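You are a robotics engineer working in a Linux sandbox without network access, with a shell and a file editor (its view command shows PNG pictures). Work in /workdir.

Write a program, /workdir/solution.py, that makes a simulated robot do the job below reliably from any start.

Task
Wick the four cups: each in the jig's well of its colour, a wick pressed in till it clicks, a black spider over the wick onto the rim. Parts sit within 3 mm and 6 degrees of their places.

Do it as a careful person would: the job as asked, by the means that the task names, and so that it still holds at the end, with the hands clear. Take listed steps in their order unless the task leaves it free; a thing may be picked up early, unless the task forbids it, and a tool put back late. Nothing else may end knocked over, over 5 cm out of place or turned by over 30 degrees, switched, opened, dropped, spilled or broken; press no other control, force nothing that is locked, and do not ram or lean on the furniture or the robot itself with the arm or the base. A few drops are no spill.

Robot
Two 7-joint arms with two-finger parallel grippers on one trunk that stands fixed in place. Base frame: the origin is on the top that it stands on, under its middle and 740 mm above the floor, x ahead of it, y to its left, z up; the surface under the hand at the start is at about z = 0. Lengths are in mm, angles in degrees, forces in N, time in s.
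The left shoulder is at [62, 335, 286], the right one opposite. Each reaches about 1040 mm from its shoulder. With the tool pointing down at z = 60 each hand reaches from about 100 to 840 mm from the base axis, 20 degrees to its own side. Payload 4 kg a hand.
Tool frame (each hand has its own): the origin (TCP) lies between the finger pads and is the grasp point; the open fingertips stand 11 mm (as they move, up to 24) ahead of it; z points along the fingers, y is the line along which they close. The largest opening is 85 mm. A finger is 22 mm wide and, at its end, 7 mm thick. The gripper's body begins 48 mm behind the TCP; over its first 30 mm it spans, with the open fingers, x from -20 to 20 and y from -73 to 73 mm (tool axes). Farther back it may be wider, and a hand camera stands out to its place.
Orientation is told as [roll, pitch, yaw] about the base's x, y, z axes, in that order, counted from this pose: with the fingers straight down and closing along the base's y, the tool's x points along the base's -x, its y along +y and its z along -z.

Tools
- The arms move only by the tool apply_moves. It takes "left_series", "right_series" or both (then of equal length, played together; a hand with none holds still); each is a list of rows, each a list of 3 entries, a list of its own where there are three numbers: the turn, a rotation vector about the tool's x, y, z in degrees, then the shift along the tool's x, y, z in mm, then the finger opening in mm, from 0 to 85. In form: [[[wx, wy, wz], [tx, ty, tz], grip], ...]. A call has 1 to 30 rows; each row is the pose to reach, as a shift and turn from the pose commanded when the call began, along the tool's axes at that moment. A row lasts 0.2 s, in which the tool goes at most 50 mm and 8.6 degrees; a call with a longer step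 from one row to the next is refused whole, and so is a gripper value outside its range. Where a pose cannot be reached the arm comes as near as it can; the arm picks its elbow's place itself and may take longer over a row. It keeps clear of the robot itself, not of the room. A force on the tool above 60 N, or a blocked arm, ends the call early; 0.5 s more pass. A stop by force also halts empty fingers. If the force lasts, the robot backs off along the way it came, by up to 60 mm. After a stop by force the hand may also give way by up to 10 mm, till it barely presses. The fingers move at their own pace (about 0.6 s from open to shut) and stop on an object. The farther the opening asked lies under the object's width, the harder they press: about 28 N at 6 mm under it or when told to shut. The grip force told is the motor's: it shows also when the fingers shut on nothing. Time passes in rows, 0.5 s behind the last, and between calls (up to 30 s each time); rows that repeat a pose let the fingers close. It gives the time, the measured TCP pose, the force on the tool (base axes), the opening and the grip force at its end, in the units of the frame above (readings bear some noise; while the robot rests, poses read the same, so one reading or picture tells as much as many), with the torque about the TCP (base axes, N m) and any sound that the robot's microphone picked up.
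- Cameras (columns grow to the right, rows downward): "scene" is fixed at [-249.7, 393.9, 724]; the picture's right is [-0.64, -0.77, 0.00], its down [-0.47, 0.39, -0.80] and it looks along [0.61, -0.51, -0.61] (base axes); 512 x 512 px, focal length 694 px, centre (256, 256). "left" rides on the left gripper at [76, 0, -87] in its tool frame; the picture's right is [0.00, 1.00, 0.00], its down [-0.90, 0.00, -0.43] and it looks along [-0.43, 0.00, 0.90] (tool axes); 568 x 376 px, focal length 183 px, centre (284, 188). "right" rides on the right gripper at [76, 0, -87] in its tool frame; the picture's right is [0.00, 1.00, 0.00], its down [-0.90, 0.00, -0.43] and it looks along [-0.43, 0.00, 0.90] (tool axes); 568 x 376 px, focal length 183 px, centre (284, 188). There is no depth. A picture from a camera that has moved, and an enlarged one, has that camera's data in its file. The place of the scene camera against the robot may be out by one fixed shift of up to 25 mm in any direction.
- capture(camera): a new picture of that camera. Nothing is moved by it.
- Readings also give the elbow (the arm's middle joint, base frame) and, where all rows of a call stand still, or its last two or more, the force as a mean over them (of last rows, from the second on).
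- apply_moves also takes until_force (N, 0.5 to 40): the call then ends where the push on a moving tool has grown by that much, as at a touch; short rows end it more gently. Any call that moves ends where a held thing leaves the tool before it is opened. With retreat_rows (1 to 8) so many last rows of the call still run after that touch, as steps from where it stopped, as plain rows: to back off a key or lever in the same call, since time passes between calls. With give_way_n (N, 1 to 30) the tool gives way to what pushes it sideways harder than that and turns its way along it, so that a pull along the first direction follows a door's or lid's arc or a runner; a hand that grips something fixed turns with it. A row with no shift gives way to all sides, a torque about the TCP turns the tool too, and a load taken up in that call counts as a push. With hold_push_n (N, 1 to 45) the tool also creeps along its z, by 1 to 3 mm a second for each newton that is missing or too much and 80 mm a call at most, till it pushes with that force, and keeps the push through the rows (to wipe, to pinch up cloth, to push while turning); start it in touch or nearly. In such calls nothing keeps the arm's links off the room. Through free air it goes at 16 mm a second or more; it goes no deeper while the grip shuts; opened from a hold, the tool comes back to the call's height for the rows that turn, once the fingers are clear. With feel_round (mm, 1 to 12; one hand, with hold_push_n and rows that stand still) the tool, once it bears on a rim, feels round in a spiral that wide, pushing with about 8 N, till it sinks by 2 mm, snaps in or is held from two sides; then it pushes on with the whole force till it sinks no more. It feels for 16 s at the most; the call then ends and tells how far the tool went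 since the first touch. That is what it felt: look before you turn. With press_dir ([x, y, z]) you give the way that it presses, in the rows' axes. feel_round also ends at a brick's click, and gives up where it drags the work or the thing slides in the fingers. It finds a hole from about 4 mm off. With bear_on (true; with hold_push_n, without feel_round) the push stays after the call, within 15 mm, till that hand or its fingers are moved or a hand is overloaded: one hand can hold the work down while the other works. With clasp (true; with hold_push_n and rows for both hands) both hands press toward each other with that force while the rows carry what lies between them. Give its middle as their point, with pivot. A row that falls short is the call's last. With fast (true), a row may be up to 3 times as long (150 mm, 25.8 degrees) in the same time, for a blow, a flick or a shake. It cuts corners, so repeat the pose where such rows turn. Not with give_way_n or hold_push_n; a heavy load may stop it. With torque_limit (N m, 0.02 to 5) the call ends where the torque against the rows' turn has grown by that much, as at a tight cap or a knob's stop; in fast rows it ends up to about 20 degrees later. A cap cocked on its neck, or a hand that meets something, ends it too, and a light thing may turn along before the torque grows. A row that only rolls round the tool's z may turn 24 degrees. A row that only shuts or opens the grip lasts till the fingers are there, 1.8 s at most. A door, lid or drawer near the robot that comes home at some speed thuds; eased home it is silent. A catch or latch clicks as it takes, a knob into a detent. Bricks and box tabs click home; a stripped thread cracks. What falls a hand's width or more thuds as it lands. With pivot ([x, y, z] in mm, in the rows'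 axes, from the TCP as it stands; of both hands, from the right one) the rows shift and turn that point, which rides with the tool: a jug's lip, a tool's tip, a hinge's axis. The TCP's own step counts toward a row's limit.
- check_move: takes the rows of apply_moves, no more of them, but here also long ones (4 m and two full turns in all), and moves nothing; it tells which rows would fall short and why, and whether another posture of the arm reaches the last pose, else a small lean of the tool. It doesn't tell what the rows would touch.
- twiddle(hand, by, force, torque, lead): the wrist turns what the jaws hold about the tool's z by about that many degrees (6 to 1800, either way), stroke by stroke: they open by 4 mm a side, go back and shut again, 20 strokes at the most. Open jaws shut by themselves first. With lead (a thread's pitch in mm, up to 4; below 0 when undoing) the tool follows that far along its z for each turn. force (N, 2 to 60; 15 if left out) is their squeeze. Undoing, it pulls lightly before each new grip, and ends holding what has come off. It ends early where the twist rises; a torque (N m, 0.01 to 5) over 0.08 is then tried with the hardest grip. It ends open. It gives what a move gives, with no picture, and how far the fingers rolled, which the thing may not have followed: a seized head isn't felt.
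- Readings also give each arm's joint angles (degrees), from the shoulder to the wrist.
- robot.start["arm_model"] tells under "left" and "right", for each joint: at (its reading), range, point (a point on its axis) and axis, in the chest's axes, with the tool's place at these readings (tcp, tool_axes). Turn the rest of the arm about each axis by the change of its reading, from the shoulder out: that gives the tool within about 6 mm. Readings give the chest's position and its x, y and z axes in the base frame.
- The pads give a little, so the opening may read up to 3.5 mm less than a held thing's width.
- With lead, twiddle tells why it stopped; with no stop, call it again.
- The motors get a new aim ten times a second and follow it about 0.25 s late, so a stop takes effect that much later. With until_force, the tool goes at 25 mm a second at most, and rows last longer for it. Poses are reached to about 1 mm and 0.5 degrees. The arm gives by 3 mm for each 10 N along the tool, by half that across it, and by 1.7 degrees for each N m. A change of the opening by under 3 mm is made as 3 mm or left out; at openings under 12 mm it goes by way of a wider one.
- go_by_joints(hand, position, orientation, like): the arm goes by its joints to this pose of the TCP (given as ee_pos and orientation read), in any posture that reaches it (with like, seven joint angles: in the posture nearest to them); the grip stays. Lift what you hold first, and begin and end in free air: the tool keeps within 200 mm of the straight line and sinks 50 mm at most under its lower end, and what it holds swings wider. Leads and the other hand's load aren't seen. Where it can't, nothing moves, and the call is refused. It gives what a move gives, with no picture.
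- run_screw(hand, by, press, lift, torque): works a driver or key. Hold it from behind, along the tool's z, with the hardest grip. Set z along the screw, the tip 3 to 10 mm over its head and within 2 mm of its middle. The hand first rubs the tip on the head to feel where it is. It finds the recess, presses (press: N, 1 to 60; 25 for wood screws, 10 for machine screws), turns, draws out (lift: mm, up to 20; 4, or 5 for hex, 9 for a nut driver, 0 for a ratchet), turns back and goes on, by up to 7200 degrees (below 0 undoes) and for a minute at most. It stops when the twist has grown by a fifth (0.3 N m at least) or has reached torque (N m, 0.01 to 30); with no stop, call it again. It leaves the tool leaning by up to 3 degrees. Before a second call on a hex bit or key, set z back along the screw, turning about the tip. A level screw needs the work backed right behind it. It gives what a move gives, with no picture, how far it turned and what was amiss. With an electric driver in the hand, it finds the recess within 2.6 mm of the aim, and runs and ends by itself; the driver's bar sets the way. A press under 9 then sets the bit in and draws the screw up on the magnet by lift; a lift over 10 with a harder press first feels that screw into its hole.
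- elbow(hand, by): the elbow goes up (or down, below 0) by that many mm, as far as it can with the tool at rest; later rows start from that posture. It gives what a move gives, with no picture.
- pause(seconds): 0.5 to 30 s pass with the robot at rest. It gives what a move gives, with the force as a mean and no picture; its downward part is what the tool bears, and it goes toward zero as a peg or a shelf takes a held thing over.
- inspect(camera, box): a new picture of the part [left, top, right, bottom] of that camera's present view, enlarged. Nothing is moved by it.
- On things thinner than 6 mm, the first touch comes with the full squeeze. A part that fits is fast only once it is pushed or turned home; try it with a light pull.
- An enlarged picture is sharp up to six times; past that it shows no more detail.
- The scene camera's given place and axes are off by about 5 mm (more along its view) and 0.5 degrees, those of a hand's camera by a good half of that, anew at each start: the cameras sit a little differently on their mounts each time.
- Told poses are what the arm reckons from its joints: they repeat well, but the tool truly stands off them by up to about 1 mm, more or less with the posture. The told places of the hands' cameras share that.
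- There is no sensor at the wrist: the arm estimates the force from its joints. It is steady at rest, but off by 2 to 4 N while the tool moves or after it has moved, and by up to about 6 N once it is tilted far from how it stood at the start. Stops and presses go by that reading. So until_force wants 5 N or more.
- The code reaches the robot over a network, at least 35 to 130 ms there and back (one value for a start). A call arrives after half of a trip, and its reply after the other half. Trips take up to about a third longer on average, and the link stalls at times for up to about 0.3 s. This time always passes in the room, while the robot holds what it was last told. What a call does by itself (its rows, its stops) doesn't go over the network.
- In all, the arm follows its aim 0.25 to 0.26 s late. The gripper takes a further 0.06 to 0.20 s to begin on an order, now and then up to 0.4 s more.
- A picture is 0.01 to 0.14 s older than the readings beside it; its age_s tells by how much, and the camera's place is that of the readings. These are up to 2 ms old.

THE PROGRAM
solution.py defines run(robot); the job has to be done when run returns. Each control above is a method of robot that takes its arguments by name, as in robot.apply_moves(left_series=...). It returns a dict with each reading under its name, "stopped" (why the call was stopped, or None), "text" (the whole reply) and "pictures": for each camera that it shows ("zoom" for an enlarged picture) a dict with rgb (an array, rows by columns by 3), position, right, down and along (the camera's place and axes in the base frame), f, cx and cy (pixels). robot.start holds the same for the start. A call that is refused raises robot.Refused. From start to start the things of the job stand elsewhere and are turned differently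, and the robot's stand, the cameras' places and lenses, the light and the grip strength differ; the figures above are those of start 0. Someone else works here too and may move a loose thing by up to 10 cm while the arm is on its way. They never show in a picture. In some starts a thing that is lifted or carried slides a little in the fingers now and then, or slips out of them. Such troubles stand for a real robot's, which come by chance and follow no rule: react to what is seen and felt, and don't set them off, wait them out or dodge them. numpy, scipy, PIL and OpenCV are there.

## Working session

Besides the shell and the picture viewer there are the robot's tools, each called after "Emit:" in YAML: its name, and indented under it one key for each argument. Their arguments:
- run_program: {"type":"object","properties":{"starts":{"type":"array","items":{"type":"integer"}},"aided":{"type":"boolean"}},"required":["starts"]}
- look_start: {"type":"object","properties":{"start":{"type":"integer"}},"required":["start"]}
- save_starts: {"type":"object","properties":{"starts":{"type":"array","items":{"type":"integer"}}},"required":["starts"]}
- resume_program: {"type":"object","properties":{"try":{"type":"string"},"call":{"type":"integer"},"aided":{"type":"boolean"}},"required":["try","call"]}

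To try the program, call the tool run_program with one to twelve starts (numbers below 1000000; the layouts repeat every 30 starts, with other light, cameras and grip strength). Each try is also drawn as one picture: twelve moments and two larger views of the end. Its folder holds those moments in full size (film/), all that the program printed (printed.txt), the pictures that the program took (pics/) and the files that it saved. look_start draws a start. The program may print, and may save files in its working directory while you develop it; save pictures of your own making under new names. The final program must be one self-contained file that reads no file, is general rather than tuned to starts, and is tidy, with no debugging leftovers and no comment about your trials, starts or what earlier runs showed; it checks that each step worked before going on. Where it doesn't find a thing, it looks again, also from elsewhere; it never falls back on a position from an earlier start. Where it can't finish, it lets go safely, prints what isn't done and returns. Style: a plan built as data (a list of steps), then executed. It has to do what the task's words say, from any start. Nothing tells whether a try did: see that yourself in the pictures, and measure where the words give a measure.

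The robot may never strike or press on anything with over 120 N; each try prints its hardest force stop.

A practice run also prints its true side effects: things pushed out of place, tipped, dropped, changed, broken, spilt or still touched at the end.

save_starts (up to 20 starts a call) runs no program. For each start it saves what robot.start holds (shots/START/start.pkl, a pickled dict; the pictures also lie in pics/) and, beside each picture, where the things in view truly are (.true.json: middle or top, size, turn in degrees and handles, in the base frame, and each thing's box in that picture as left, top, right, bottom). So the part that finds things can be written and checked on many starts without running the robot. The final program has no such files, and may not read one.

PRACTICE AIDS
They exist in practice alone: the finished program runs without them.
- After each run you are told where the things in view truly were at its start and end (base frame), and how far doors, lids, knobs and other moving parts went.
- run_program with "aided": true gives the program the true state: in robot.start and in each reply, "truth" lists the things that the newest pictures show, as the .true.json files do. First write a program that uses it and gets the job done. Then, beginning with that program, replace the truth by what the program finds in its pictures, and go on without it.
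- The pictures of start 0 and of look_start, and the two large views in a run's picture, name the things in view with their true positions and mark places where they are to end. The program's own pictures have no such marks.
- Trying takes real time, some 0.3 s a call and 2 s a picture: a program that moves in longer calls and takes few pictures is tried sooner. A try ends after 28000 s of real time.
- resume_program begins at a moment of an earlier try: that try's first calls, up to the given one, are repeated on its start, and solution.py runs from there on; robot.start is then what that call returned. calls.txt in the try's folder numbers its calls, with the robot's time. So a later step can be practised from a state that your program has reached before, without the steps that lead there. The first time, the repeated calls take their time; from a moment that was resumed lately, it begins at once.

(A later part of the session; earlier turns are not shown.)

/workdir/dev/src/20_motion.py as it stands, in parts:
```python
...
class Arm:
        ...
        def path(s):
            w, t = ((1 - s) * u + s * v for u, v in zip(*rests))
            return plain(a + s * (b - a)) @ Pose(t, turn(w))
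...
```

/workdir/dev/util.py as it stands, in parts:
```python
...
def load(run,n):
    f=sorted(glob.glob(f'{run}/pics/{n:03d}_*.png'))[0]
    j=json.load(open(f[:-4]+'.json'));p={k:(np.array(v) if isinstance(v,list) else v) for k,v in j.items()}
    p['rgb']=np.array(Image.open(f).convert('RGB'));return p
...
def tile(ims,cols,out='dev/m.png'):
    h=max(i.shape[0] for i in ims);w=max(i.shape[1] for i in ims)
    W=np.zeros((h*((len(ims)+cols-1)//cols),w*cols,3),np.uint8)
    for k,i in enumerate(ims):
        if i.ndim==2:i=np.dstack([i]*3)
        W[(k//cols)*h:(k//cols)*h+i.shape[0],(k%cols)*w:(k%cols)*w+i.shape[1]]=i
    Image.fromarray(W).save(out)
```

```bash
cd /workdir && cat dev/aided.py; cat dev/util.py; cat dev/mont.py
```

```text
import pickle
class Camera:
    def __init__(s,robot,side): s.robot,s.side=robot,side
LOG=[]
def plog(arm,tag):
    print(arm.side[0],tag,np.round(arm.pose.p,1),'J',arm.joints.astype(int),'F',arm.force,'w',arm.width,(arm.stopped or '')[:90],arm.heard); arm.heard=[]
def shot(arm,tag,P=None,size=None,**meta):
    r=arm.robot; d=r.capture(camera=arm.side); pic=d['pictures'][arm.side]; T=d['truth']; zs=[]
    for Q,sz in ([] if P is None else zip(P,size)):
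        v=np.array(Q,float)-pic['position'];z=v@pic['along'];u=pic['cx']+pic['f']*(v@pic['right'])/z;w=pic['cy']+pic['f']*(v@pic['down'])/z
        h=max(20,pic['f']*sz/z)
        box=[int(max(0,u-h)),int(max(0,w-h)),int(min(568,u+h)),int(min(376,w+h))]
        zs.append(r.inspect(camera=arm.side,box=box)['pictures']['zoom'])
    LOG.append(dict(tag=tag,side=arm.side,pic=pic,zooms=zs,truth=T,p=arm.pose.p,R=arm.pose.R,width=arm.width,**meta))
    return T
KIND={'cup':dict(name='candle cup',open=66,width=52,shut=44,back=10,h=44,k=0,r=26,top=60),
      'wick':dict(name='stiff wick',open=24,width=3,shut=0,back=14,h=78,k=0,r=10,top=92),
      'spider':dict(name='wick spider',open=30,width=16,shut=6,back=4,h=16,k=.85,r=30,top=25)}
def tpose(t):
    c=np.array(t['centre'],float)
    if t['name']=='wick spider': c=c-spin(t['yaw'])@[0,6.1,0]
    return upright(c[0],c[1],t['foot_top_z'][0],t['yaw']+90)
def hold(k,part,head,tilt):
    R=attitude(head,tilt);g=part.p+UP*(k['h']+k['k']*11*np.sin(np.radians(tilt)))
    return Pose(g-R[:,2]*(fingertip(k['width'])-k['back']),R)
def run(robot):
    try: job(robot)
    finally: pickle.dump(LOG,open('log.pkl','wb'))
def job(robot):
    L,R=Arm(robot,'left'),Arm(robot,'right');W={}
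    def upd(T):
        for n in set(t['name'] for t in T):
            new=[t for t in T if t['name']==n];old=W.get(n,[])
            if len(new)==len(old) or len(new)==4: 
                for t in new:
                    if old and min(np.linalg.norm(np.subtract(t['centre'],o['centre'])) for o in old)>4 and t['foot_top_z'][0]<10: print('   CHANGED',t)
                W[n]=new
            else:
                for t in new:
                    if len(old)<(4 if n in('candle cup','stiff wick','wick spider') else 1) and not any(apart(t['centre'],o['centre'])<5 for o in old): old.append(t)
                    else:
                        i=int(np.argmin([np.linalg.norm(np.subtract(t['centre'],o['centre'])) for o in old]))
                        if np.linalg.norm(np.subtract(t['centre'],old[i]['centre']))>4 and t['foot_top_z'][0]<10: print('   CHANGED',t)
                        old[i]=t
                W[n]=old
    def room(*skip):
        posts=list(ROBOT_POSTS)
        for k in KIND.values():
            for t in W.get(k['name'],[]):
                p=tpose(t).p
                if any(apart(p,s)<8 for s in skip) or p[2]>80: continue
                posts.append((p[0],p[1],2 if k['r']==10 else k['r'],p[2]+k['top']) if k['r']!=30 else (p[0],p[1],8,p[2]+25))
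        j=jig()
        for x in np.linspace(-115,115,7): posts.append((*j.points([x,0,0])[:2],58,32))
        lf=W['wicking leaflet'][0];P=upright(*lf['centre'][:2],0,lf['yaw']+90)
        return Room(np.array(posts,float),P@upright(-96.5,0,0))
    def jig():
        j=W['wicking jig'][0];return upright(*j['centre'][:2],0,j['yaw'])
    def plan(arm,kind,part,dest):
        k=KIND[kind];best=(np.inf,)
        pts=hand_points(k['open']);ra,rb=room(part.p),room(dest.p,part.p)
        def cost(o,head,tilt,rm):
            g=hold(k,o,head,tilt);c=strain(arm.side,g)+0.3*strain(arm.side,g.shifted(UP*70))
            if c==np.inf:return c
            cl=rm.clearance(g.points(pts));return np.inf if cl<2 else c+max(0,14-cl)
        for tilt in range(0,37,4):
            if tilt*0.5>best[0]:break
            for r1 in range(-120,121,15):
                h1=arm.outward(part.p)+r1;c1=cost(part,h1,tilt,ra)+tilt*0.5
                if c1>=best[0]:continue
                H=[h1+dest.yaw-part.yaw+120*i for i in range(3)] if kind=='spider' else [arm.outward(dest.p)+r for r in range(-120,121,15)]
                for h2 in H:
                    c=c1+cost(dest,h2,tilt,rb)
                    if c<best[0]:best=(c,tilt,h1,h2)
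        print('plan',kind,np.round(part.p),np.round(dest.p),np.round(best,1),'rho',round(wrap(best[2]-arm.outward(part.p))),round(wrap(best[3]-arm.outward(dest.p))));return best[1:]
    for a in(L,R): a.go(a.aim.at_height(340))
    park={L:Pose(np.array([330,335,HIGH]),attitude(0)),R:Pose(np.array([330,-335,HIGH]),attitude(0))}
    for a in(L,R): a.follow(a.arc(a.aim,park[a]));a.keep_elbow_up();a.rest();upd(shot(a,'park'))
    for a in(L,R):
        sg=1 if a is L else -1
        a.follow(a.arc(a.aim,Pose(np.array([330,sg*60,HIGH]),attitude(0,-8))));a.rest();upd(shot(a,'survey',[[280,0,20],[300,sg*300,20],[500,0,20]],[200,170,170]))
        j=jig();c=j.p+UP*210
        for r in(-70,0,70):
            a.travel(Pose(c,attitude(a.outward(c)+r)),room(),200);a.rest();upd(shot(a,'calib',[j.p+UP*32],[150]))
        a.travel(park[a],room(),200)
    def move(arm,kind,pick,dest,i):
        k=KIND[kind];part=tpose(pick());tilt,h1,h2=plan(arm,kind,part,dest());arm.opening=k['open']
        for _ in range(3):
            g=hold(k,part,h1,tilt);lift=k['top']-k['h']+k['back']+30
            arm.travel(g.shifted(UP*max(lift,55)),room(),155);arm.rest()
            upd(shot(arm,'pick '+kind,[part.p+UP*k['top']*(.5 if kind=='wick' else 1)],[42 if kind!='wick' else 45],at=part.p,i=i))
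            new=tpose(min(W[k['name']],key=lambda t:apart(tpose(t).p,part.p)))
            if apart(new.p,part.p)<3:break
            print('MOVED',kind,part.p,new.p);part=new;tilt,h1,h2=plan(arm,kind,part,dest())
        arm.settle(g.shifted(UP*max(lift,55)))
        if arm.feel(-UP*max(lift,55)): plog(arm,'BUMP')
        arm.grip(k['shut']);plog(arm,'grip')
        def inhand(tag,extra=[],size=[]):
            o=arm.pose@rel
            T=shot(arm,tag+' '+kind,[o.p+UP*{'cup':45,'wick':10,'spider':15}[kind]]+extra,[{'cup':40,'wick':25,'spider':34}[kind]]+size,i=i,rel=(rel.p,rel.R),dest=dest().p);upd(T)
            t=min([t for t in T if t['name']==k['name']],key=lambda t:np.linalg.norm(tpose(t).p-o.p));off=tpose(t).p-o.p
            if np.linalg.norm(off)>2.2 or t['tilt']>0:print('   SLID',tag,kind,np.round(off,1),'tool',np.round(off@arm.pose.R,1),t)
            return off
        rel=g.inverse()@part;inhand('grasp')
        zc={'cup':90,'wick':126,'spider':126}[kind]+g.p[2]-part.p[2]
        arm.go(g.at_height(zc),25);arm.rest();inhand('lifted')
        d=dest();g2=hold(k,d,h2,tilt)
        arm.travel(g2.at_height(zc),room(part.p),zc);arm.rest();plog(arm,'over')
        off=inhand('over',[[d.p[0],d.p[1],32 if kind=='cup' else 74]],[100 if kind=='cup' else 40]);d=dest();g2=hold(k,d,h2,tilt)
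        if np.linalg.norm(off)>2.2:g2=g2.shifted(-off)
        near={'cup':28,'wick':25,'spider':48}[kind]
        arm.settle(g2.shifted(UP*near));inhand('near');f0=arm.force
        hit=arm.feel(-UP*(near+6));print('   touch',hit,np.round(arm.pose.p-g2.p,1),arm.force-f0)
        if kind=='wick':
            for _ in range(12):
                arm.follow([arm.aim.shifted(-UP*2)])
                if arm.heard or arm.force[2]-f0[2]>35:break
            print('   press',np.round(arm.pose.p-g2.p,1),arm.force-f0,arm.heard)
            arm.go(arm.aim.at_height(arm.pose.p[2]))
        plog(arm,'set');arm.grip(k['open'] if kind!='cup' else 62);arm.go(arm.aim.shifted(UP*65),25);arm.rest()
        T=shot(arm,'placed '+kind,[[d.p[0],d.p[1],80]],[45],i=i,dest=d.p);upd(T);print('   now',[(t['name'],t['centre'],t['tilt'],t['foot_top_z']) for t in T if apart(t['centre'],d.p)<20],np.round(d.p,1))
    cups=sorted(W['candle cup'],key=lambda t:t['centre'][0]);near=sorted(cups[:2],key=lambda t:t['centre'][1]);far=sorted(cups[2:],key=lambda t:t['centre'][1])
    order=[near[0],far[1],near[1],far[0]]
    def seat(i,z):return lambda:jig()@upright(WELL_X[i],WELL_Y,z,90)
    def attempt(f,arm,*a):
        try:f(arm,*a)
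        except Setback as e:
            print('SETBACK',e);plog(arm,'');arm.rest();plog(arm,'');arm.grip(85);T=shot(arm,'lost');print([t for t in T if t['tilt']>0])
            arm.go(arm.aim.at_height(260));arm.rest();T=shot(arm,'lost high');upd(T)
    for i in range(4): attempt(move,L,'cup',lambda:min(W['candle cup'],key=lambda t:apart(t['centre'],order[i]['centre'])),seat(i,14),i)
    L.travel(park[L],room(),200)
    for kind,z in(('wick',20),('spider',67)):
        R.opening=85;R.travel(Pose(np.array([330,-200,260]),attitude(0,-8)),room(),200);R.rest();upd(shot(R,'survey2',[[300,-300,20],[280,0,60]],[170,170]))
        for i in range(4):
            c=[t for t in W[KIND[kind]['name']] if t['foot_top_z'][0]==8 and t['tilt']<5]
            if c:attempt(move,R,kind,lambda:c[0],seat(i,z),i)
    R.opening=85;R.travel(Pose(np.array([330,-60,260]),attitude(0,-8)),room(),200);R.rest();shot(R,'final',[jig().p+UP*70],[170])
    R.travel(park[R],room(),200)
import numpy as np,cv2,json,glob
from PIL import Image
def load(run,n):
    f=sorted(glob.glob(f'{run}/pics/{n:03d}_*.png'))[0]
    j=json.load(open(f[:-4]+'.json'));p={k:(np.array(v) if isinstance(v,list) else v) for k,v in j.items()}
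    p['rgb']=np.array(Image.open(f).convert('RGB'));return p
def proj(pic,P):
    v=np.array(P,float)-pic['position'];z=v@pic['along']
    return np.stack([pic['cx']+pic['f']*(v@pic['right'])/z,pic['cy']+pic['f']*(v@pic['down'])/z],-1)
def rect(pic,c,z,hx,hy,s,grid=10):
    xs=np.arange(-hx,hx,1/s);ys=np.arange(-hy,hy,1/s)
    X,Y=np.meshgrid(c[0]-xs,c[1]-ys,indexing='ij')
    uv=proj(pic,np.stack([X,Y,np.full_like(X,z)],-1)).astype(np.float32)-0.5
    im=cv2.remap(pic['rgb'],uv[...,0],uv[...,1],cv2.INTER_CUBIC)
    if grid:
        for a in np.arange(-(hx//grid)*grid,hx,grid):
            for b in np.arange(-(hy//grid)*grid,hy,grid):
                cv2.circle(im,(int((b+hy)*s),int((a+hx)*s)),2 if a==0 and b==0 else 1,(255,0,0),-1)
    return im
def tile(ims,cols,out='dev/m.png'):
    h=max(i.shape[0] for i in ims);w=max(i.shape[1] for i in ims)
    W=np.zeros((h*((len(ims)+cols-1)//cols),w*cols,3),np.uint8)
    for k,i in enumerate(ims):
        if i.ndim==2:i=np.dstack([i]*3)
        W[(k//cols)*h:(k//cols)*h+i.shape[0],(k%cols)*w:(k%cols)*w+i.shape[1]]=i
    Image.fromarray(W).save(out)
import sys,glob
from PIL import Image,ImageDraw
def mont(files,out,cols=3,scale=1.0):
    ims=[Image.open(f).convert('RGB') for f in files]
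    w=int(max(i.width for i in ims)*scale);h=int(max(i.height for i in ims)*scale)
    W=Image.new('RGB',(w*cols,h*((len(ims)+cols-1)//cols)))
    for k,(i,f) in enumerate(zip(ims,files)):
        i=i.resize((int(i.width*scale),int(i.height*scale)),Image.LANCZOS)
        ImageDraw.Draw(i).text((3,3),f.split('/')[-1],fill=(255,255,0))
        W.paste(i,((k%cols)*w,(k//cols)*h))
    W.save(out)
if __name__=='__main__':
    d=sys.argv[1];cols=int(sys.argv[2]);scale=float(sys.argv[3])
    fs=[]
    for a in sys.argv[4:]:
        if '-' in a:
            lo,hi=map(int,a.split('-'));fs+=[f for f in sorted(glob.glob(d+'/pics/*.png')) if lo<=int(f.split('/')[-1].split('_')[0])<=hi]
        else: fs+=sorted(glob.glob(f'{d}/pics/{int(a):03d}_*.png'))
    mont(fs,'dev/m.png',cols,scale)
```

```bash
cd /workdir && for d in runs/008_start* runs/007_start2; do echo "== $d"; grep -E "MOVED|CHANGED|SLID|SETBACK|BUMP|thud" $d/printed.txt | cut -c1-230 | head -9; done
```

```text
== runs/008_start0
   SLID over cup [-0.3  0.3  0. ] tool [-0.3  0.3 -0. ] {'name': 'candle cup', 'centre': [315.0, -64.0, 120.0], 'size': [52.0, 52.0, 60.0], 'yaw': -157.0, 'tilt': 1, 'foot_top_z': [90.0, 150.0]}
   SLID near cup [-0.   0.2  0. ] tool [-0.2  0.  -0. ] {'name': 'candle cup', 'centre': [315.0, -64.0, 72.0], 'size': [52.0, 52.0, 60.0], 'yaw': -157.0, 'tilt': 1, 'foot_top_z': [42.0, 102.0]}
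   SLID over cup [-0.  -2.  -1.2] tool [ 2.2 -0.2  0.9] {'name': 'candle cup', 'centre': [254.0, -115.0, 119.0], 'size': [52.0, 52.0, 60.0], 'yaw': -154.0, 'tilt': 1, 'foot_top_z': [88.0, 150.0]}
   SLID near cup [-0.3 -2.  -1.7] tool [2.3 0.1 1.4] {'name': 'candle cup', 'centre': [255.0, -112.0, 73.0], 'size': [52.0, 52.0, 60.0], 'yaw': -154.0, 'tilt': 1, 'foot_top_z': [42.0, 104.0]}
   SLID over cup [-0.1 -0.2 -4.8] tool [0.2 0.1 4.8] {'name': 'candle cup', 'centre': [194.0, -161.0, 116.0], 'size': [52.0, 52.0, 60.0], 'yaw': -146.0, 'tilt': 0, 'foot_top_z': [85.0, 146.0]}
   SLID near cup [-0.2  0.4 -4.7] tool [-0.4  0.2  4.7] {'name': 'candle cup', 'centre': [194.0, -161.0, 72.0], 'size': [52.0, 52.0, 60.0], 'yaw': -146.0, 'tilt': 0, 'foot_top_z': [42.0, 102.0]}
SETBACK the right hand did not get there (stopped in row 5 (right hand): the held thing left the tool; the commanded pose is now the measured one)
r  [ 343.7 -338.1  162.4] J [  8  14  12 121  -3  52   5] F [ 1.5  1.1 -1.4] w 6.1 stopped in row 5 (right hand): the held thing left the tool; the commanded pose is now the ['thud']
   CHANGED {'name': 'wick spider', 'centre': [342.0, -373.0, 20.0], 'size': [56.0, 48.0, 25.0], 'yaw': -39.0, 'tilt': 0, 'foot_top_z': [8.0, 33.0]}
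== runs/008_start10
   SLID over cup [ 0.9  0.3 -0.4] tool [ 0.3 -0.9  0.4] {'name': 'candle cup', 'centre': [282.0, 35.0, 121.0], 'size': [52.0, 52.0, 60.0], 'yaw': -148.0, 'tilt': 1, 'foot_top_z': [90.0, 151.0]}
   SLID over spider [-0.9 -0.3 -0.2] tool [ 0.3 -0.9  0.2] {'name': 'wick spider', 'centre': [121.0, 59.0, 138.0], 'size': [56.0, 48.0, 25.0], 'yaw': 52.0, 'tilt': 1, 'foot_top_z': [126.0, 151.0]}
   SLID near spider [-0.4 -0.3  0.1] tool [-0.1 -0.5 -0.1] {'name': 'wick spider', 'centre': [121.0, 60.0, 127.0], 'size': [56.0, 48.0, 25.0], 'yaw': 52.0, 'tilt': 1, 'foot_top_z': [115.0, 140.0]}
== runs/008_start13
== runs/008_start16
   CHANGED {'name': 'candle cup', 'centre': [263.0, 439.0, 38.0], 'size': [52.0, 52.0, 60.0], 'yaw': -81.0, 'tilt': 0, 'foot_top_z': [8.0, 68.0]}
   SLID lifted cup [  0.5   7.2 -82.3] tool [14.9 -6.4 81. ] {'name': 'candle cup', 'centre': [263.0, 439.0, 38.0], 'size': [52.0, 52.0, 60.0], 'yaw': -81.0, 'tilt': 0, 'foot_top_z': [8.0, 68.0]}
SETBACK the left hand did not get there (stopped in row 1 (left hand): the held thing left the tool; the commanded pose is now the measured one)
== runs/008_start17
   SLID over cup [-0.4 -0.2 -4.2] tool [-0.2  0.5  4.2] {'name': 'candle cup', 'centre': [352.0, -61.0, 116.0], 'size': [52.0, 52.0, 60.0], 'yaw': -118.0, 'tilt': 0, 'foot_top_z': [86.0, 146.0]}
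   SLID near cup [-0.2 -0.7 -4.2] tool [0.3 0.6 4.2] {'name': 'candle cup', 'centre': [353.0, -61.0, 72.0], 'size': [52.0, 52.0, 60.0], 'yaw': -118.0, 'tilt': 0, 'foot_top_z': [42.0, 102.0]}
   SLID lifted cup [ 0.9 -0.1  0.5] tool [ 0.8 -0.1 -0.5] {'name': 'candle cup', 'centre': [298.0, 279.0, 120.0], 'size': [52.0, 52.0, 60.0], 'yaw': -91.0, 'tilt': 1, 'foot_top_z': [90.0, 150.0]}
SETBACK the left hand did not get there (stopped in row 4 (left hand): the held thing left the tool; the commanded pose is now the measured one)
   CHANGED {'name': 'candle cup', 'centre': [710.0, 462.0, 26.0], 'size': [52.0, 52.0, 60.0], 'yaw': 42.0, 'tilt': 90, 'foot_top_z': [-8.0, 60.0]}
   SLID over wick [ 0.9  0.2 -0.1] tool [0.8 0.4 0.1] {'name': 'stiff wick', 'centre': [428.0, -48.0, 172.0], 'size': [20.0, 20.0, 92.0], 'yaw': -76.0, 'tilt': 1, 'foot_top_z': [125.0, 218.0]}
   SLID near wick [0.9 0.7 0.7] tool [ 1.1 -0.  -0.8] {'name': 'stiff wick', 'centre': [430.0, -47.0, 91.0], 'size': [20.0, 20.0, 92.0], 'yaw': -76.0, 'tilt': 1, 'foot_top_z': [45.0, 137.0]}
   SLID over wick [-0.   0.7 -2.3] tool [ 0.5 -0.5  2.3] {'name': 'stiff wick', 'centre': [352.0, -59.0, 169.0], 'size': [20.0, 20.0, 92.0], 'yaw': -69.0, 'tilt': 0, 'foot_top_z': [123.0, 215.0]}
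== runs/008_start20
   SLID over cup [ 0.1 -1.  -0.7] tool [1.1 0.3 0.4] {'name': 'candle cup', 'centre': [183.0, 69.0, 119.0], 'size': [52.0, 52.0, 60.0], 'yaw': -114.0, 'tilt': 1, 'foot_top_z': [89.0, 149.0]}
   SLID near cup [-0.5 -0.6 -1.2] tool [0.7 0.7 1.1] {'name': 'candle cup', 'centre': [182.0, 70.0, 72.0], 'size': [52.0, 52.0, 60.0], 'yaw': -114.0, 'tilt': 1, 'foot_top_z': [41.0, 102.0]}
   SLID over wick [-0.2  0.7 -2.3] tool [ 1.5 -0.4  1.8] {'name': 'stiff wick', 'centre': [182.0, 70.0, 171.0], 'size': [20.0, 20.0, 92.0], 'yaw': -39.0, 'tilt': 0, 'foot_top_z': [125.0, 217.0]}
   SLID over spider [-0.1  1.8  1. ] tool [ 1.1  0.  -1.7] {'name': 'wick spider', 'centre': [179.0, 77.0, 141.0], 'size': [56.0, 48.0, 25.0], 'yaw': 28.0, 'tilt': 4, 'foot_top_z': [127.0, 156.0]}
   SLID near spider [-1.2  1.8  0.9] tool [ 1.3 -1.  -1.7] {'name': 'wick spider', 'centre': [179.0, 77.0, 131.0], 'size': [56.0, 48.0, 25.0], 'yaw': 28.0, 'tilt': 4, 'foot_top_z': [116.0, 145.0]}
SETBACK the right hand did not get there (stopped in row 10 (right hand): the held thing left the tool; the commanded pose is now the measured one)
r  [ 274.  -283.   163.2] J [ 15   6   0 131   3  49  17] F [-0.4 -1.2 -2.7] w 6.4 stopped in row 10 (right hand): the held thing left the tool; the commanded pose is now th ['thud']
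   CHANGED {'name': 'wick spider', 'centre': [285.0, -307.0, 20.0], 'size': [56.0, 48.0, 25.0], 'yaw': -7.0, 'tilt': 0, 'foot_top_z': [8.0, 33.0]}
== runs/008_start23
   CHANGED {'name': 'wick spider', 'centre': [302.0, -412.0, 20.0], 'size': [56.0, 48.0, 25.0], 'yaw': -89.0, 'tilt': 0, 'foot_top_z': [8.0, 33.0]}
   SLID grasp spider [ 8.  56.9 -0.4] tool [ -7.1 -57.    1.3] {'name': 'wick spider', 'centre': [302.0, -412.0, 20.0], 'size': [56.0, 48.0, 25.0], 'yaw': -89.0, 'tilt': 0, 'foot_top_z': [8.0, 33.0]}
   SLID lifted spider [   7.3   56.5 -117.6] tool [  8.6 -56.4 117.5] {'name': 'wick spider', 'centre': [302.0, -412.0, 20.0], 'size': [56.0, 48.0, 25.0], 'yaw': -89.0, 'tilt': 0, 'foot_top_z': [8.0, 33.0]}
   SLID over spider [-19.7 -75.5 -59.1] tool [-45.5  55.9  66.2] {'name': 'wick spider', 'centre': [265.0, -215.0, 79.0], 'size': [56.0, 48.0, 25.0], 'yaw': -44.0, 'tilt': 0, 'foot_top_z': [67.0, 92.0]}
   SLID near spider [ -39.2 -150.4 -107.3] tool [-91.8 111.6 121.6] {'name': 'wick spider', 'centre': [265.0, -215.0, 79.0], 'size': [56.0, 48.0, 25.0], 'yaw': -44.0, 'tilt': 0, 'foot_top_z': [67.0, 92.0]}
== runs/008_start25
   SLID over wick [-1.2 -1.  -2.3] tool [-1.2 -0.4  2.5] {'name': 'stiff wick', 'centre': [182.0, -165.0, 170.0], 'size': [20.0, 20.0, 92.0], 'yaw': -58.0, 'tilt': 0, 'foot_top_z': [124.0, 216.0]}
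   SLID near wick [-0.1 -0.7 -2.2] tool [-0.3  0.3  2.3] {'name': 'stiff wick', 'centre': [184.0, -164.0, 90.0], 'size': [20.0, 20.0, 92.0], 'yaw': -58.0, 'tilt': 0, 'foot_top_z': [44.0, 136.0]}
   CHANGED {'name': 'wick spider', 'centre': [274.0, -338.0, 20.0], 'size': [56.0, 48.0, 25.0], 'yaw': -89.0, 'tilt': 0, 'foot_top_z': [8.0, 33.0]}
   SLID grasp spider [-11.8  79.8   0.4] tool [-55.5 -58.2   7.3] {'name': 'wick spider', 'centre': [274.0, -338.0, 20.0], 'size': [56.0, 48.0, 25.0], 'yaw': -89.0, 'tilt': 0, 'foot_top_z': [8.0, 33.0]}
   SLID lifted spider [ -12.4   80.4 -118.8] tool [-39.7 -58.5 125.4] {'name': 'wick spider', 'centre': [274.0, -338.0, 20.0], 'size': [56.0, 48.0, 25.0], 'yaw': -89.0, 'tilt': 0, 'foot_top_z': [8.0, 33.0]}
   SLID over spider [ -0.2  80.1 -59.5] tool [87.4 -8.6 47.4] {'name': 'wick spider', 'centre': [189.0, -85.0, 79.0], 'size': [56.0, 48.0, 25.0], 'yaw': -89.0, 'tilt': 0, 'foot_top_z': [67.0, 92.0]}
   SLID near spider [  -1.   159.3 -108.3] tool [172.3 -17.7  84.3] {'name': 'wick spider', 'centre': [189.0, -85.0, 79.0], 'size': [56.0, 48.0, 25.0], 'yaw': -89.0, 'tilt': 0, 'foot_top_z': [67.0, 92.0]}
== runs/008_start26
SETBACK the left hand did not get there (stopped in row 4 (left hand): the held thing left the tool; the commanded pose is now the measured one)
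SETBACK the right hand did not get there (stopped in row 5 (right hand): the held thing left the tool; the commanded pose is now the measured one)
r  [ 290.3 -133.8  213.9] J [  9  12 -36 114   8  60  -8] F [-1.3 -1.7  0.3] w 0.0 stopped in row 5 (right hand): the held thing left the tool; the commanded pose is now the ['thud']
   CHANGED {'name': 'stiff wick', 'centre': [266.0, -139.0, 6.0], 'size': [20.0, 20.0, 92.0], 'yaw': 35.0, 'tilt': 95, 'foot_top_z': [-10.0, 22.0]}
   SLID over wick [ 0.9 -0.7 -2.8] tool [-0.5  1.   2.8] {'name': 'stiff wick', 'centre': [193.0, 80.0, 169.0], 'size': [20.0, 20.0, 92.0], 'yaw': -40.0, 'tilt': 0, 'foot_top_z': [123.0, 215.0]}
   SLID near wick [ 1.3 -0.6 -2. ] tool [-0.3  1.4  2. ] {'name': 'stiff wick', 'centre': [194.0, 81.0, 91.0], 'size': [20.0, 20.0, 92.0], 'yaw': -40.0, 'tilt': 0, 'foot_top_z': [45.0, 137.0]}
   SLID over spider [0.6 1.  0.9] tool [ 0.9  0.2 -1.2] {'name': 'wick spider', 'centre': [289.0, -35.0, 142.0], 'size': [56.0, 48.0, 25.0], 'yaw': 4.0, 'tilt': 4, 'foot_top_z': [127.0, 156.0]}
   SLID near spider [0.8 1.3 0.8] tool [ 1.2  0.3 -1.2] {'name': 'wick spider', 'centre': [289.0, -34.0, 131.0], 'size': [56.0, 48.0, 25.0], 'yaw': 4.0, 'tilt': 4, 'foot_top_z': [116.0, 145.0]}
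== runs/008_start29
   CHANGED {'name': 'wick spider', 'centre': [331.0, -421.0, 20.0], 'size': [56.0, 48.0, 25.0], 'yaw': -85.0, 'tilt': 0, 'foot_top_z': [8.0, 33.0]}
   SLID grasp spider [36.3 46.4  0. ] tool [-22.2 -54.5   3.1] {'name': 'wick spider', 'centre': [331.0, -421.0, 20.0], 'size': [56.0, 48.0, 25.0], 'yaw': -85.0, 'tilt': 0, 'foot_top_z': [8.0, 33.0]}
   SLID lifted spider [  37.3   46.  -118.9] tool [ -4.6 -55.2 120.7] {'name': 'wick spider', 'centre': [331.0, -421.0, 20.0], 'size': [56.0, 48.0, 25.0], 'yaw': -85.0, 'tilt': 0, 'foot_top_z': [8.0, 33.0]}
   SLID over spider [ 59.4 -51.5 -59.4] tool [ 9.2 78.4 59. ] {'name': 'wick spider', 'centre': [407.0, -205.0, 79.0], 'size': [56.0, 48.0, 25.0], 'yaw': -102.0, 'tilt': 0, 'foot_top_z': [67.0, 92.0]}
   SLID near spider [ 119.1 -103.6 -107.3] tool [ 16.4 157.5 106.6] {'name': 'wick spider', 'centre': [407.0, -205.0, 79.0], 'size': [56.0, 48.0, 25.0], 'yaw': -102.0, 'tilt': 0, 'foot_top_z': [67.0, 92.0]}
== runs/008_start3
   SLID over cup [ 0.3  0.8 -0. ] tool [-0.7 -0.5  0.1] {'name': 'candle cup', 'centre': [170.0, -44.0, 119.0], 'size': [52.0, 52.0, 60.0], 'yaw': -159.0, 'tilt': 1, 'foot_top_z': [89.0, 150.0]}
   SLID near cup [-0.   1.2 -0.9] tool [-1.  -0.3  1.1] {'name': 'candle cup', 'centre': [170.0, -44.0, 72.0], 'size': [52.0, 52.0, 60.0], 'yaw': -159.0, 'tilt': 1, 'foot_top_z': [41.0, 102.0]}
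SETBACK the right hand did not get there (stopped in row 5 (right hand): the held thing left the tool; the commanded pose is now the measured one)
== runs/008_start7
   SLID over wick [ 0.3  1.1 -1.9] tool [ 1.2 -0.6  1.8] {'name': 'stiff wick', 'centre': [435.0, 43.0, 169.0], 'size': [20.0, 20.0, 92.0], 'yaw': -68.0, 'tilt': 1, 'foot_top_z': [123.0, 215.0]}
   SLID near wick [ 0.5  1.  -1.5] tool [ 1.2 -0.4  1.4] {'name': 'stiff wick', 'centre': [434.0, 43.0, 92.0], 'size': [20.0, 20.0, 92.0], 'yaw': -68.0, 'tilt': 1, 'foot_top_z': [46.0, 138.0]}
   CHANGED {'name': 'wick spider', 'centre': [296.0, -287.0, 20.0], 'size': [56.0, 48.0, 25.0], 'yaw': -89.0, 'tilt': 0, 'foot_top_z': [8.0, 33.0]}
   SLID grasp spider [ 2.5 81.   0.1] tool [ -9.  -80.6   0.9] {'name': 'wick spider', 'centre': [296.0, -287.0, 20.0], 'size': [56.0, 48.0, 25.0], 'yaw': -89.0, 'tilt': 0, 'foot_top_z': [8.0, 33.0]}
   SLID lifted spider [   0.7   81.  -118.6] tool [  6.  -80.7 118.7] {'name': 'wick spider', 'centre': [296.0, -287.0, 20.0], 'size': [56.0, 48.0, 25.0], 'yaw': -89.0, 'tilt': 0, 'foot_top_z': [8.0, 33.0]}
   SLID over spider [ 77.2   1.1 -59.4] tool [79.9 27.3 48.6] {'name': 'wick spider', 'centre': [428.0, 47.0, 79.0], 'size': [56.0, 48.0, 25.0], 'yaw': 60.0, 'tilt': 0, 'foot_top_z': [67.0, 92.0]}
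   SLID near spider [ 154.9    2.1 -106.8] tool [158.5  54.9  85.2] {'name': 'wick spider', 'centre': [428.0, 47.0, 79.0], 'size': [56.0, 48.0, 25.0], 'yaw': 60.0, 'tilt': 0, 'foot_top_z': [67.0, 92.0]}
SETBACK the right hand did not get there (stopped in row 8 (right hand): the held thing left the tool; the commanded pose is now the measured one)
   CHANGED {'name': 'wick spider', 'centre': [361.0, -160.0, 12.0], 'size': [56.0, 48.0, 25.0], 'yaw': -6.0, 'tilt': 0, 'foot_top_z': [0.0, 25.0]}
== runs/007_start2
```

```bash
cd /workdir && for s in 3 16 17 26 7; do echo "== $s"; grep -n -B4 -A4 -E "SETBACK" runs/008_start$s/printed.txt | cut -c1-200; done; ls runs/008_start3
```

```text
== 3
46-r set [254.9  86.1 106.7] J [ 56  34 -12 100  10  46  -8] F [ 2.4 -0.5  1.8] w 2.7  ['snap']
47-   now [('candle cup', [255.0, 85.0, 44.0], 0, [14.0, 74.0]), ('stiff wick', [255.0, 85.0, 65.0], 0, [19.0, 111.0])] [254.5  85.1  20. ]
48-plan wick [ 412. -167.    8.] [297. 150.  20.] [ 0.   0.  25.6 64.2] rho 0 0
49-r grip [ 411.9 -166.5   96.1] J [ 23  28  -1 114   1  36   0] F [ 0.6  0.5 -0.7] w 2.7  []
50:SETBACK the right hand did not get there (stopped in row 5 (right hand): the held thing left the tool; the commanded pose is now the measured one)
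51-r  [ 412.1 -167.1  189.4] J [ 22  18  -2 107   0  53   0] F [-0.3  0.  -1.1] w 0.0 stopped in row 5 (right hand): the held thing left the tool; the commanded pose is now the []
52-r  [ 411.9 -166.8  189.9] J [ 22  18  -2 107   0  53   0] F [ 0.1  0.1 -2. ] w 0.0  []
53-[]
54-plan spider [ 306. -243.    8.] [170. -46.  67.] [  4.3   8.   50.6 416.6] rho 30 -13
== 16
7-plan cup [262. 433.   8.] [169. 107.  14.] [  4.1   8.   26.1 -49.9] rho 0 15
8-l grip [263.9 434.2  62.6] J [-28  24  -2 137   2  25  -1] F [-0.4  2.5  0.7] w 52.1  []
9-   CHANGED {'name': 'candle cup', 'centre': [263.0, 439.0, 38.0], 'size': [52.0, 52.0, 60.0], 'yaw': -81.0, 'tilt': 0, 'foot_top_z': [8.0, 68.0]}
10-   SLID lifted cup [  0.5   7.2 -82.3] tool [14.9 -6.4 81. ] {'name': 'candle cup', 'centre': [263.0, 439.0, 38.0], 'size': [52.0, 52.0, 60.0], 'yaw': -81.0, 'tilt': 0, 'foot_top_z': [8.0, 68.0]}
11:SETBACK the left hand did not get there (stopped in row 1 (left hand): the held thing left the tool; the commanded pose is now the measured one)
12-l  [263.8 432.5 145.3] J [-29  10  -2 131   0  46   0] F [-0.2  2.   0.6] w 44.4 stopped in row 1 (left hand): the held thing left the tool; the commanded pose is now the  []
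13-l  [263.8 432.5 145.3] J [-29  10  -2 131   0  46   0] F [-0.3  1.9  0.6] w 44.4  []
14-[]
15-plan cup [174. 424.   8.] [247. 107.  14.] [ 12.   24.   38.5 -50.9] rho 0 0
== 17
20-l set [276.8 -73.4  68.6] J [ 76  41  25  99 -24  49  -6] F [1.6 1.7 1.5] w 51.1 stopped in row 7 (left hand): the force on the tool changed by as much as was asked; the c []
21-   now [('candle cup', [276.0, -73.0, 44.0], 0, [14.0, 74.0])] [275.7 -73.   14. ]
22-plan cup [384. 190.   8.] [199. -85.  14.] [  0.5   0.  -24.2 -42. ] rho 0 30
23-l grip [384.  189.9  63.2] J [ 43  31  27 123 -28  30  29] F [-0.8  0.4  0.1] w 51.8  []
24:SETBACK the left hand did not get there (stopped in row 4 (left hand): the held thing left the tool; the commanded pose is now the measured one)
25-l  [384.  190.3 144.8] J [ 50  21  35 118 -17  45  19] F [-0.6  1.6 -1.5] w 43.2 stopped in row 4 (left hand): the held thing left the tool; the commanded pose is now the  []
26-l  [383.9 190.3 144.5] J [ 50  21  35 118 -17  45  19] F [-0.5  1.6 -1.4] w 43.2  []
27-[{'name': 'candle cup', 'centre': [710.0, 462.0, 26.0], 'size': [52.0, 52.0, 60.0], 'yaw': 42.0, 'tilt': 90, 'foot_top_z': [-8.0, 60.0]}]
28-   CHANGED {'name': 'candle cup', 'centre': [710.0, 462.0, 26.0], 'size': [52.0, 52.0, 60.0], 'yaw': 42.0, 'tilt': 90, 'foot_top_z': [-8.0, 60.0]}
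== 26
1-plan cup [238. 223.   8.] [ 337. -103.   14.] [  6.   12.  -32.5 -57.9] rho 0 0
2-l grip [239.6 222.5  63. ] J [ 47  26  21 138 -15  30  18] F [0.2 0.7 0.9] w 52.1  []
3:SETBACK the left hand did not get there (stopped in row 4 (left hand): the held thing left the tool; the commanded pose is now the measured one)
4-l  [238.7 221.3 144.9] J [ 53  11  26 132  -5  48   8] F [0.6 1.3 0.8] w 41.5 stopped in row 4 (left hand): the held thing left the tool; the commanded pose is now the  []
5-l  [238.8 221.2 144.8] J [ 53  11  26 132  -5  49   8] F [-0.9 -0.6  0.4] w 44.3  []
6-[]
7-plan cup [305. 327.   8.] [289. -42.  14.] [  2.2   4.   -1.9 -59. ] rho 0 0
--
30-r set [ 338.2 -102.3   84. ] J [ 21  36 -26 108  18  51 -17] F [-0.7 -1.4  0.5] w 2.8  []
31-   now [('stiff wick', [336.0, -105.0, 60.0], 0, [14.0, 106.0])] [ 336.7 -103.1   20. ]
32-plan wick [ 266. -217.    8.] [289. -42.  20.] [ 2.   4.  30.  52.3] rho 0 0
33-r grip [ 266.8 -216.7   95.9] J [  8  18 -24 137  14  30 -14] F [-1.1  0.1  1.3] w 2.8  []
34:SETBACK the right hand did not get there (stopped in row 5 (right hand): the held thing left the tool; the commanded pose is now the measured one)
35-r  [ 290.3 -133.8  213.9] J [  9  12 -36 114   8  60  -8] F [-1.3 -1.7  0.3] w 0.0 stopped in row 5 (right hand): the held thing left the tool; the commanded pose is now the ['thud']
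36-r  [ 290.2 -134.   213.8] J [  9  12 -36 114   7  60  -8] F [-1.6 -1.3  0.4] w 0.0  []
37-[{'name': 'stiff wick', 'centre': [266.0, -139.0, 6.0], 'size': [20.0, 20.0, 92.0], 'yaw': 35.0, 'tilt': 95, 'foot_top_z': [-10.0, 22.0]}]
38-   CHANGED {'name': 'stiff wick', 'centre': [266.0, -139.0, 6.0], 'size': [20.0, 20.0, 92.0], 'yaw': 35.0, 'tilt': 95, 'foot_top_z': [-10.0, 22.0]}
== 7
76-r set [279.7  45.5 104.8] J [ 48  37 -16  96  11  55 -13] F [-0.5  0.9  1.8] w 15.0 stopped in row 11 (right hand): the force on the tool changed by as much as was asked; the []
77-   now [('wick spider', [283.0, 47.0, 79.0], 0, [67.0, 92.0]), ('candle cup', [277.0, 43.0, 44.0], 0, [14.0, 74.0]), ('stiff wick', [277.0, 43.0, 65.0], 0, [19.0, 111.0])] [278.  43.  67.]
78-plan spider [ 368. -297.    8.] [200.  43.  67.] [ 2.   4.   7.1 69.1] rho 0 -1
79-r grip [ 369.3 -296.9   44.2] J [  5  31   0 127   1  25   0] F [-0.5 -1.8  1.3] w 15.6  []
80:SETBACK the right hand did not get there (stopped in row 8 (right hand): the held thing left the tool; the commanded pose is now the measured one)
81-r  [ 344.1 -120.3  162.5] J [ 26  20 -13 111   6  52  -5] F [ 0.7 -0.6  0.3] w 6.5 stopped in row 8 (right hand): the held thing left the tool; the commanded pose is now the []
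82-r  [ 344.1 -120.2  162.4] J [ 26  20 -13 111   6  52  -5] F [ 0.8 -0.6  0.1] w 6.5  []
83-[]
84-   CHANGED {'name': 'wick spider', 'centre': [361.0, -160.0, 12.0], 'size': [56.0, 48.0, 25.0], 'yaw': -6.0, 'tilt': 0, 'foot_top_z': [0.0, 25.0]}
calls.txt
film
film.png
log.pkl
pics
printed.txt
solution.py
```

```bash
cd /workdir && python3 - <<'E'
import pickle,numpy as np,sys
sys.path.insert(0,'dev')
from util import *
ims=[]
for s in (16,17,26,3):
    L=pickle.load(open(f'runs/008_start{s}/log.pkl','rb'))
    for k,e in enumerate(L):
        if e['tag']=='lost':
            print(s,k,e['side'],L[k-1]['tag'],np.round(e['p']),[(t['name'],t['centre'],t['tilt']) for t in L[k+1]['truth'] if t['name'] in('candle cup',) or (s==3 and t['name']=='stiff wick')])
            if len(ims)<10: ims+= [e['pic']['rgb'],L[k+1]['pic']['rgb']]
tile([cv2.resize(i,None,fx=.8,fy=.8,interpolation=cv2.INTER_AREA) for i in ims],2)
E
grep -n -i -B3 -A1 "left the tool" runs/008_start17/calls.txt | cut -c1-250 | head -20; head -c 600 runs/008_start17/calls.txt
```

```text
16 19 left lifted cup [264. 432. 145.] [('candle cup', [92.0, 107.0, 44.0], 0), ('candle cup', [263.0, 439.0, 38.0], 0), ('candle cup', [174.0, 424.0, 38.0], 0), ('candle cup', [271.0, 345.0, 38.0], 0)]
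17 30 left grasp cup [384. 190. 144.] [('candle cup', [430.0, -49.0, 44.0], 0), ('candle cup', [353.0, -61.0, 44.0], 0), ('candle cup', [276.0, -73.0, 44.0], 0), ('candle cup', [710.0, 462.0, 26.0], 90)]
26 12 left grasp cup [239. 221. 145.] [('candle cup', [237.0, 223.0, 38.0], 0), ('candle cup', [305.0, 327.0, 38.0], 0), ('candle cup', [219.0, 309.0, 38.0], 0), ('candle cup', [324.0, 241.0, 38.0], 0)]
26 42 right lifted wick [ 290. -134.  214.] [('candle cup', [237.0, 223.0, 38.0], 0), ('candle cup', [289.0, -42.0, 44.0], 0), ('candle cup', [240.0, 19.0, 44.0], 0), ('candle cup', [192.0, 80.0, 44.0], 0)]
3 55 right grasp wick [ 412. -167.  190.] [('candle cup', [169.0, -46.0, 44.0], 0), ('candle cup', [213.0, 20.0, 44.0], 0), ('candle cup', [255.0, 85.0, 44.0], 0), ('candle cup', [297.0, 151.0, 44.0], 0), ('stiff wick', [169.0, -46.0, 65.0], 0), ('stiff wick', [213.0, 20.0, 65.0], 0), ('stiff wick', [255.0, 85.0, 65.0], 0), ('stiff wick', [412.0, -166.0, 54.0], 0)]
1 0.8 s apply_moves
2 2.0 s apply_moves
3 7.5 s apply_moves
4 8.7 s pause
5 8.8 s capture
6 14.2 s apply_moves
7 15.4 s pause
8 15.5 s capture
9 18.7 s apply_moves
10 19.8 s pause
11 19.9 s capture
12 20.1 s inspect
13 20.2 s inspect
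14 20.4 s inspect
15 25.8 s apply_moves
16 28.2 s elbow
17 29.3 s pause
18 29.4 s capture
19 29.6 s inspect
20 32.6 s apply_moves
21 33.8 s pause
22 33.9 s capture
23 34.0 s inspect
24 37.1 s apply_moves
25 38.2 s pause
26 38.4 s capture
27 38.5 s inspect
28 42.6 s apply_moves
29 45.1 s apply_moves
30 46.3 s pause
31 46.4 s capture
32 46.5 s inspect
33 46.6 s insp
```

View /workdir/dev/m.png

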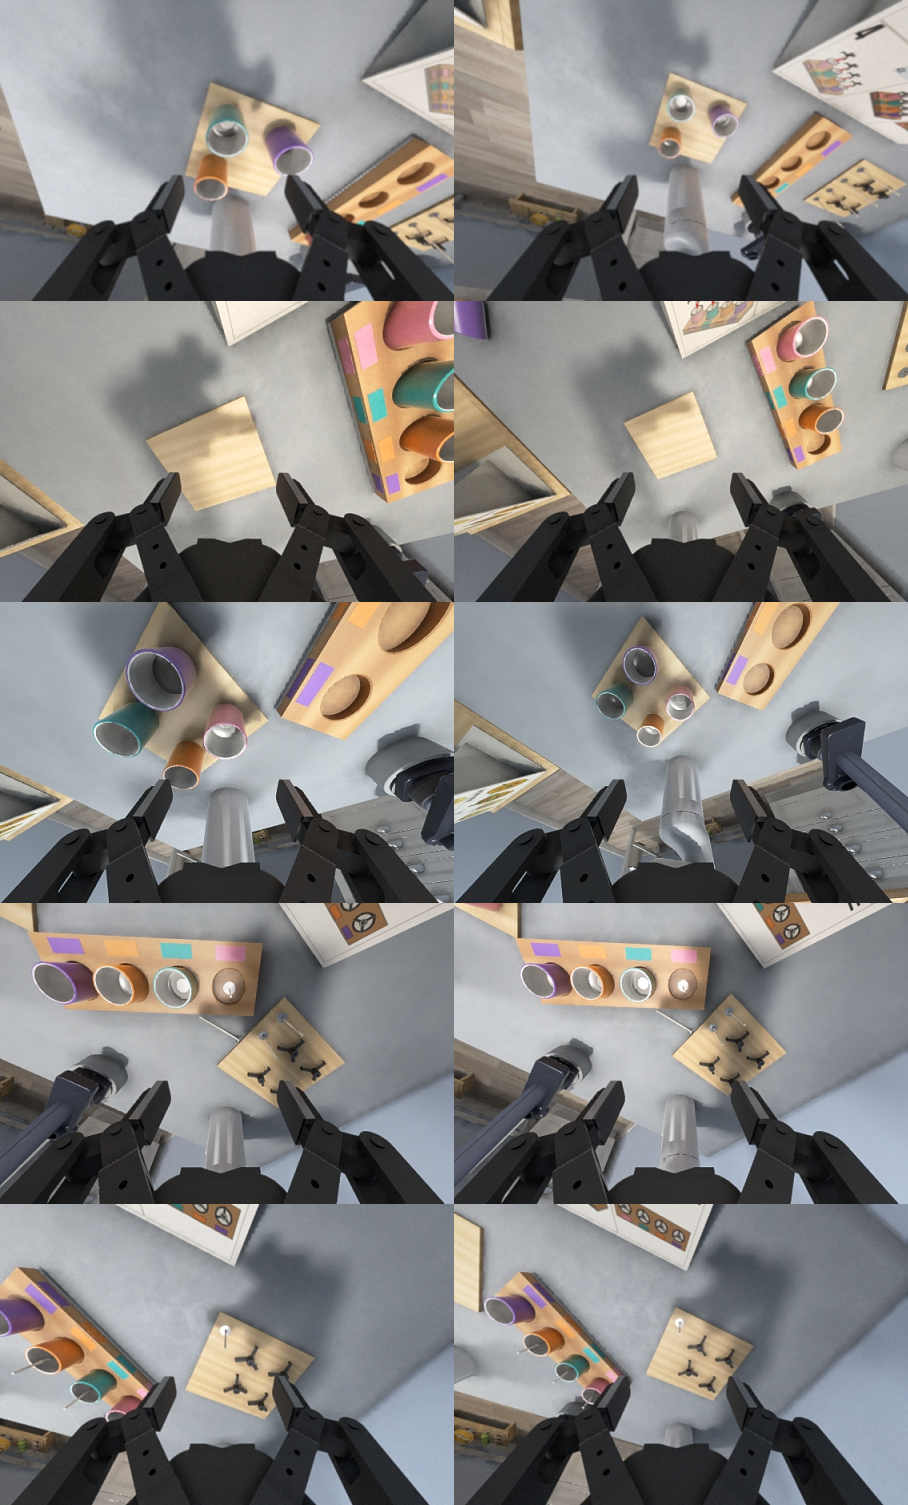

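```bash
cd /workdir && cat > dev/rec.py <<'E'
import pickle,numpy as np,glob,sys
sys.path.insert(0,'/workdir/dev')
from util import *
RUNS={2:'runs/007_start2',**{s:f'runs/008_start{s}' for s in (0,3,7,10,13,16,17,20,23,25,26,29)}}
def log(s): return pickle.load(open('/workdir/'+RUNS[s]+'/log.pkl','rb'))
E
python3 - <<'E'
import sys;sys.path.insert(0,'dev')
from rec import *
ims=[]
for s in (0,3,7,13,17,26):
    L=log(s)
    E=[e for e in L if e['tag']=='pick cup'][:4]
    for e in E: ims.append(cv2.resize(e['zooms'][0]['rgb'][:,96:472],(250,250),interpolation=cv2.INTER_AREA))
tile(ims,4)
print([ (e['zooms'][0]['f'],np.round(e['p'])) for e in E])
E
```

```text
[(688.1, array([240., 221., 119.])), (702.2, array([306., 327., 120.])), (674.6, array([224., 307., 119.])), (709.4, array([325., 241., 120.]))]
```

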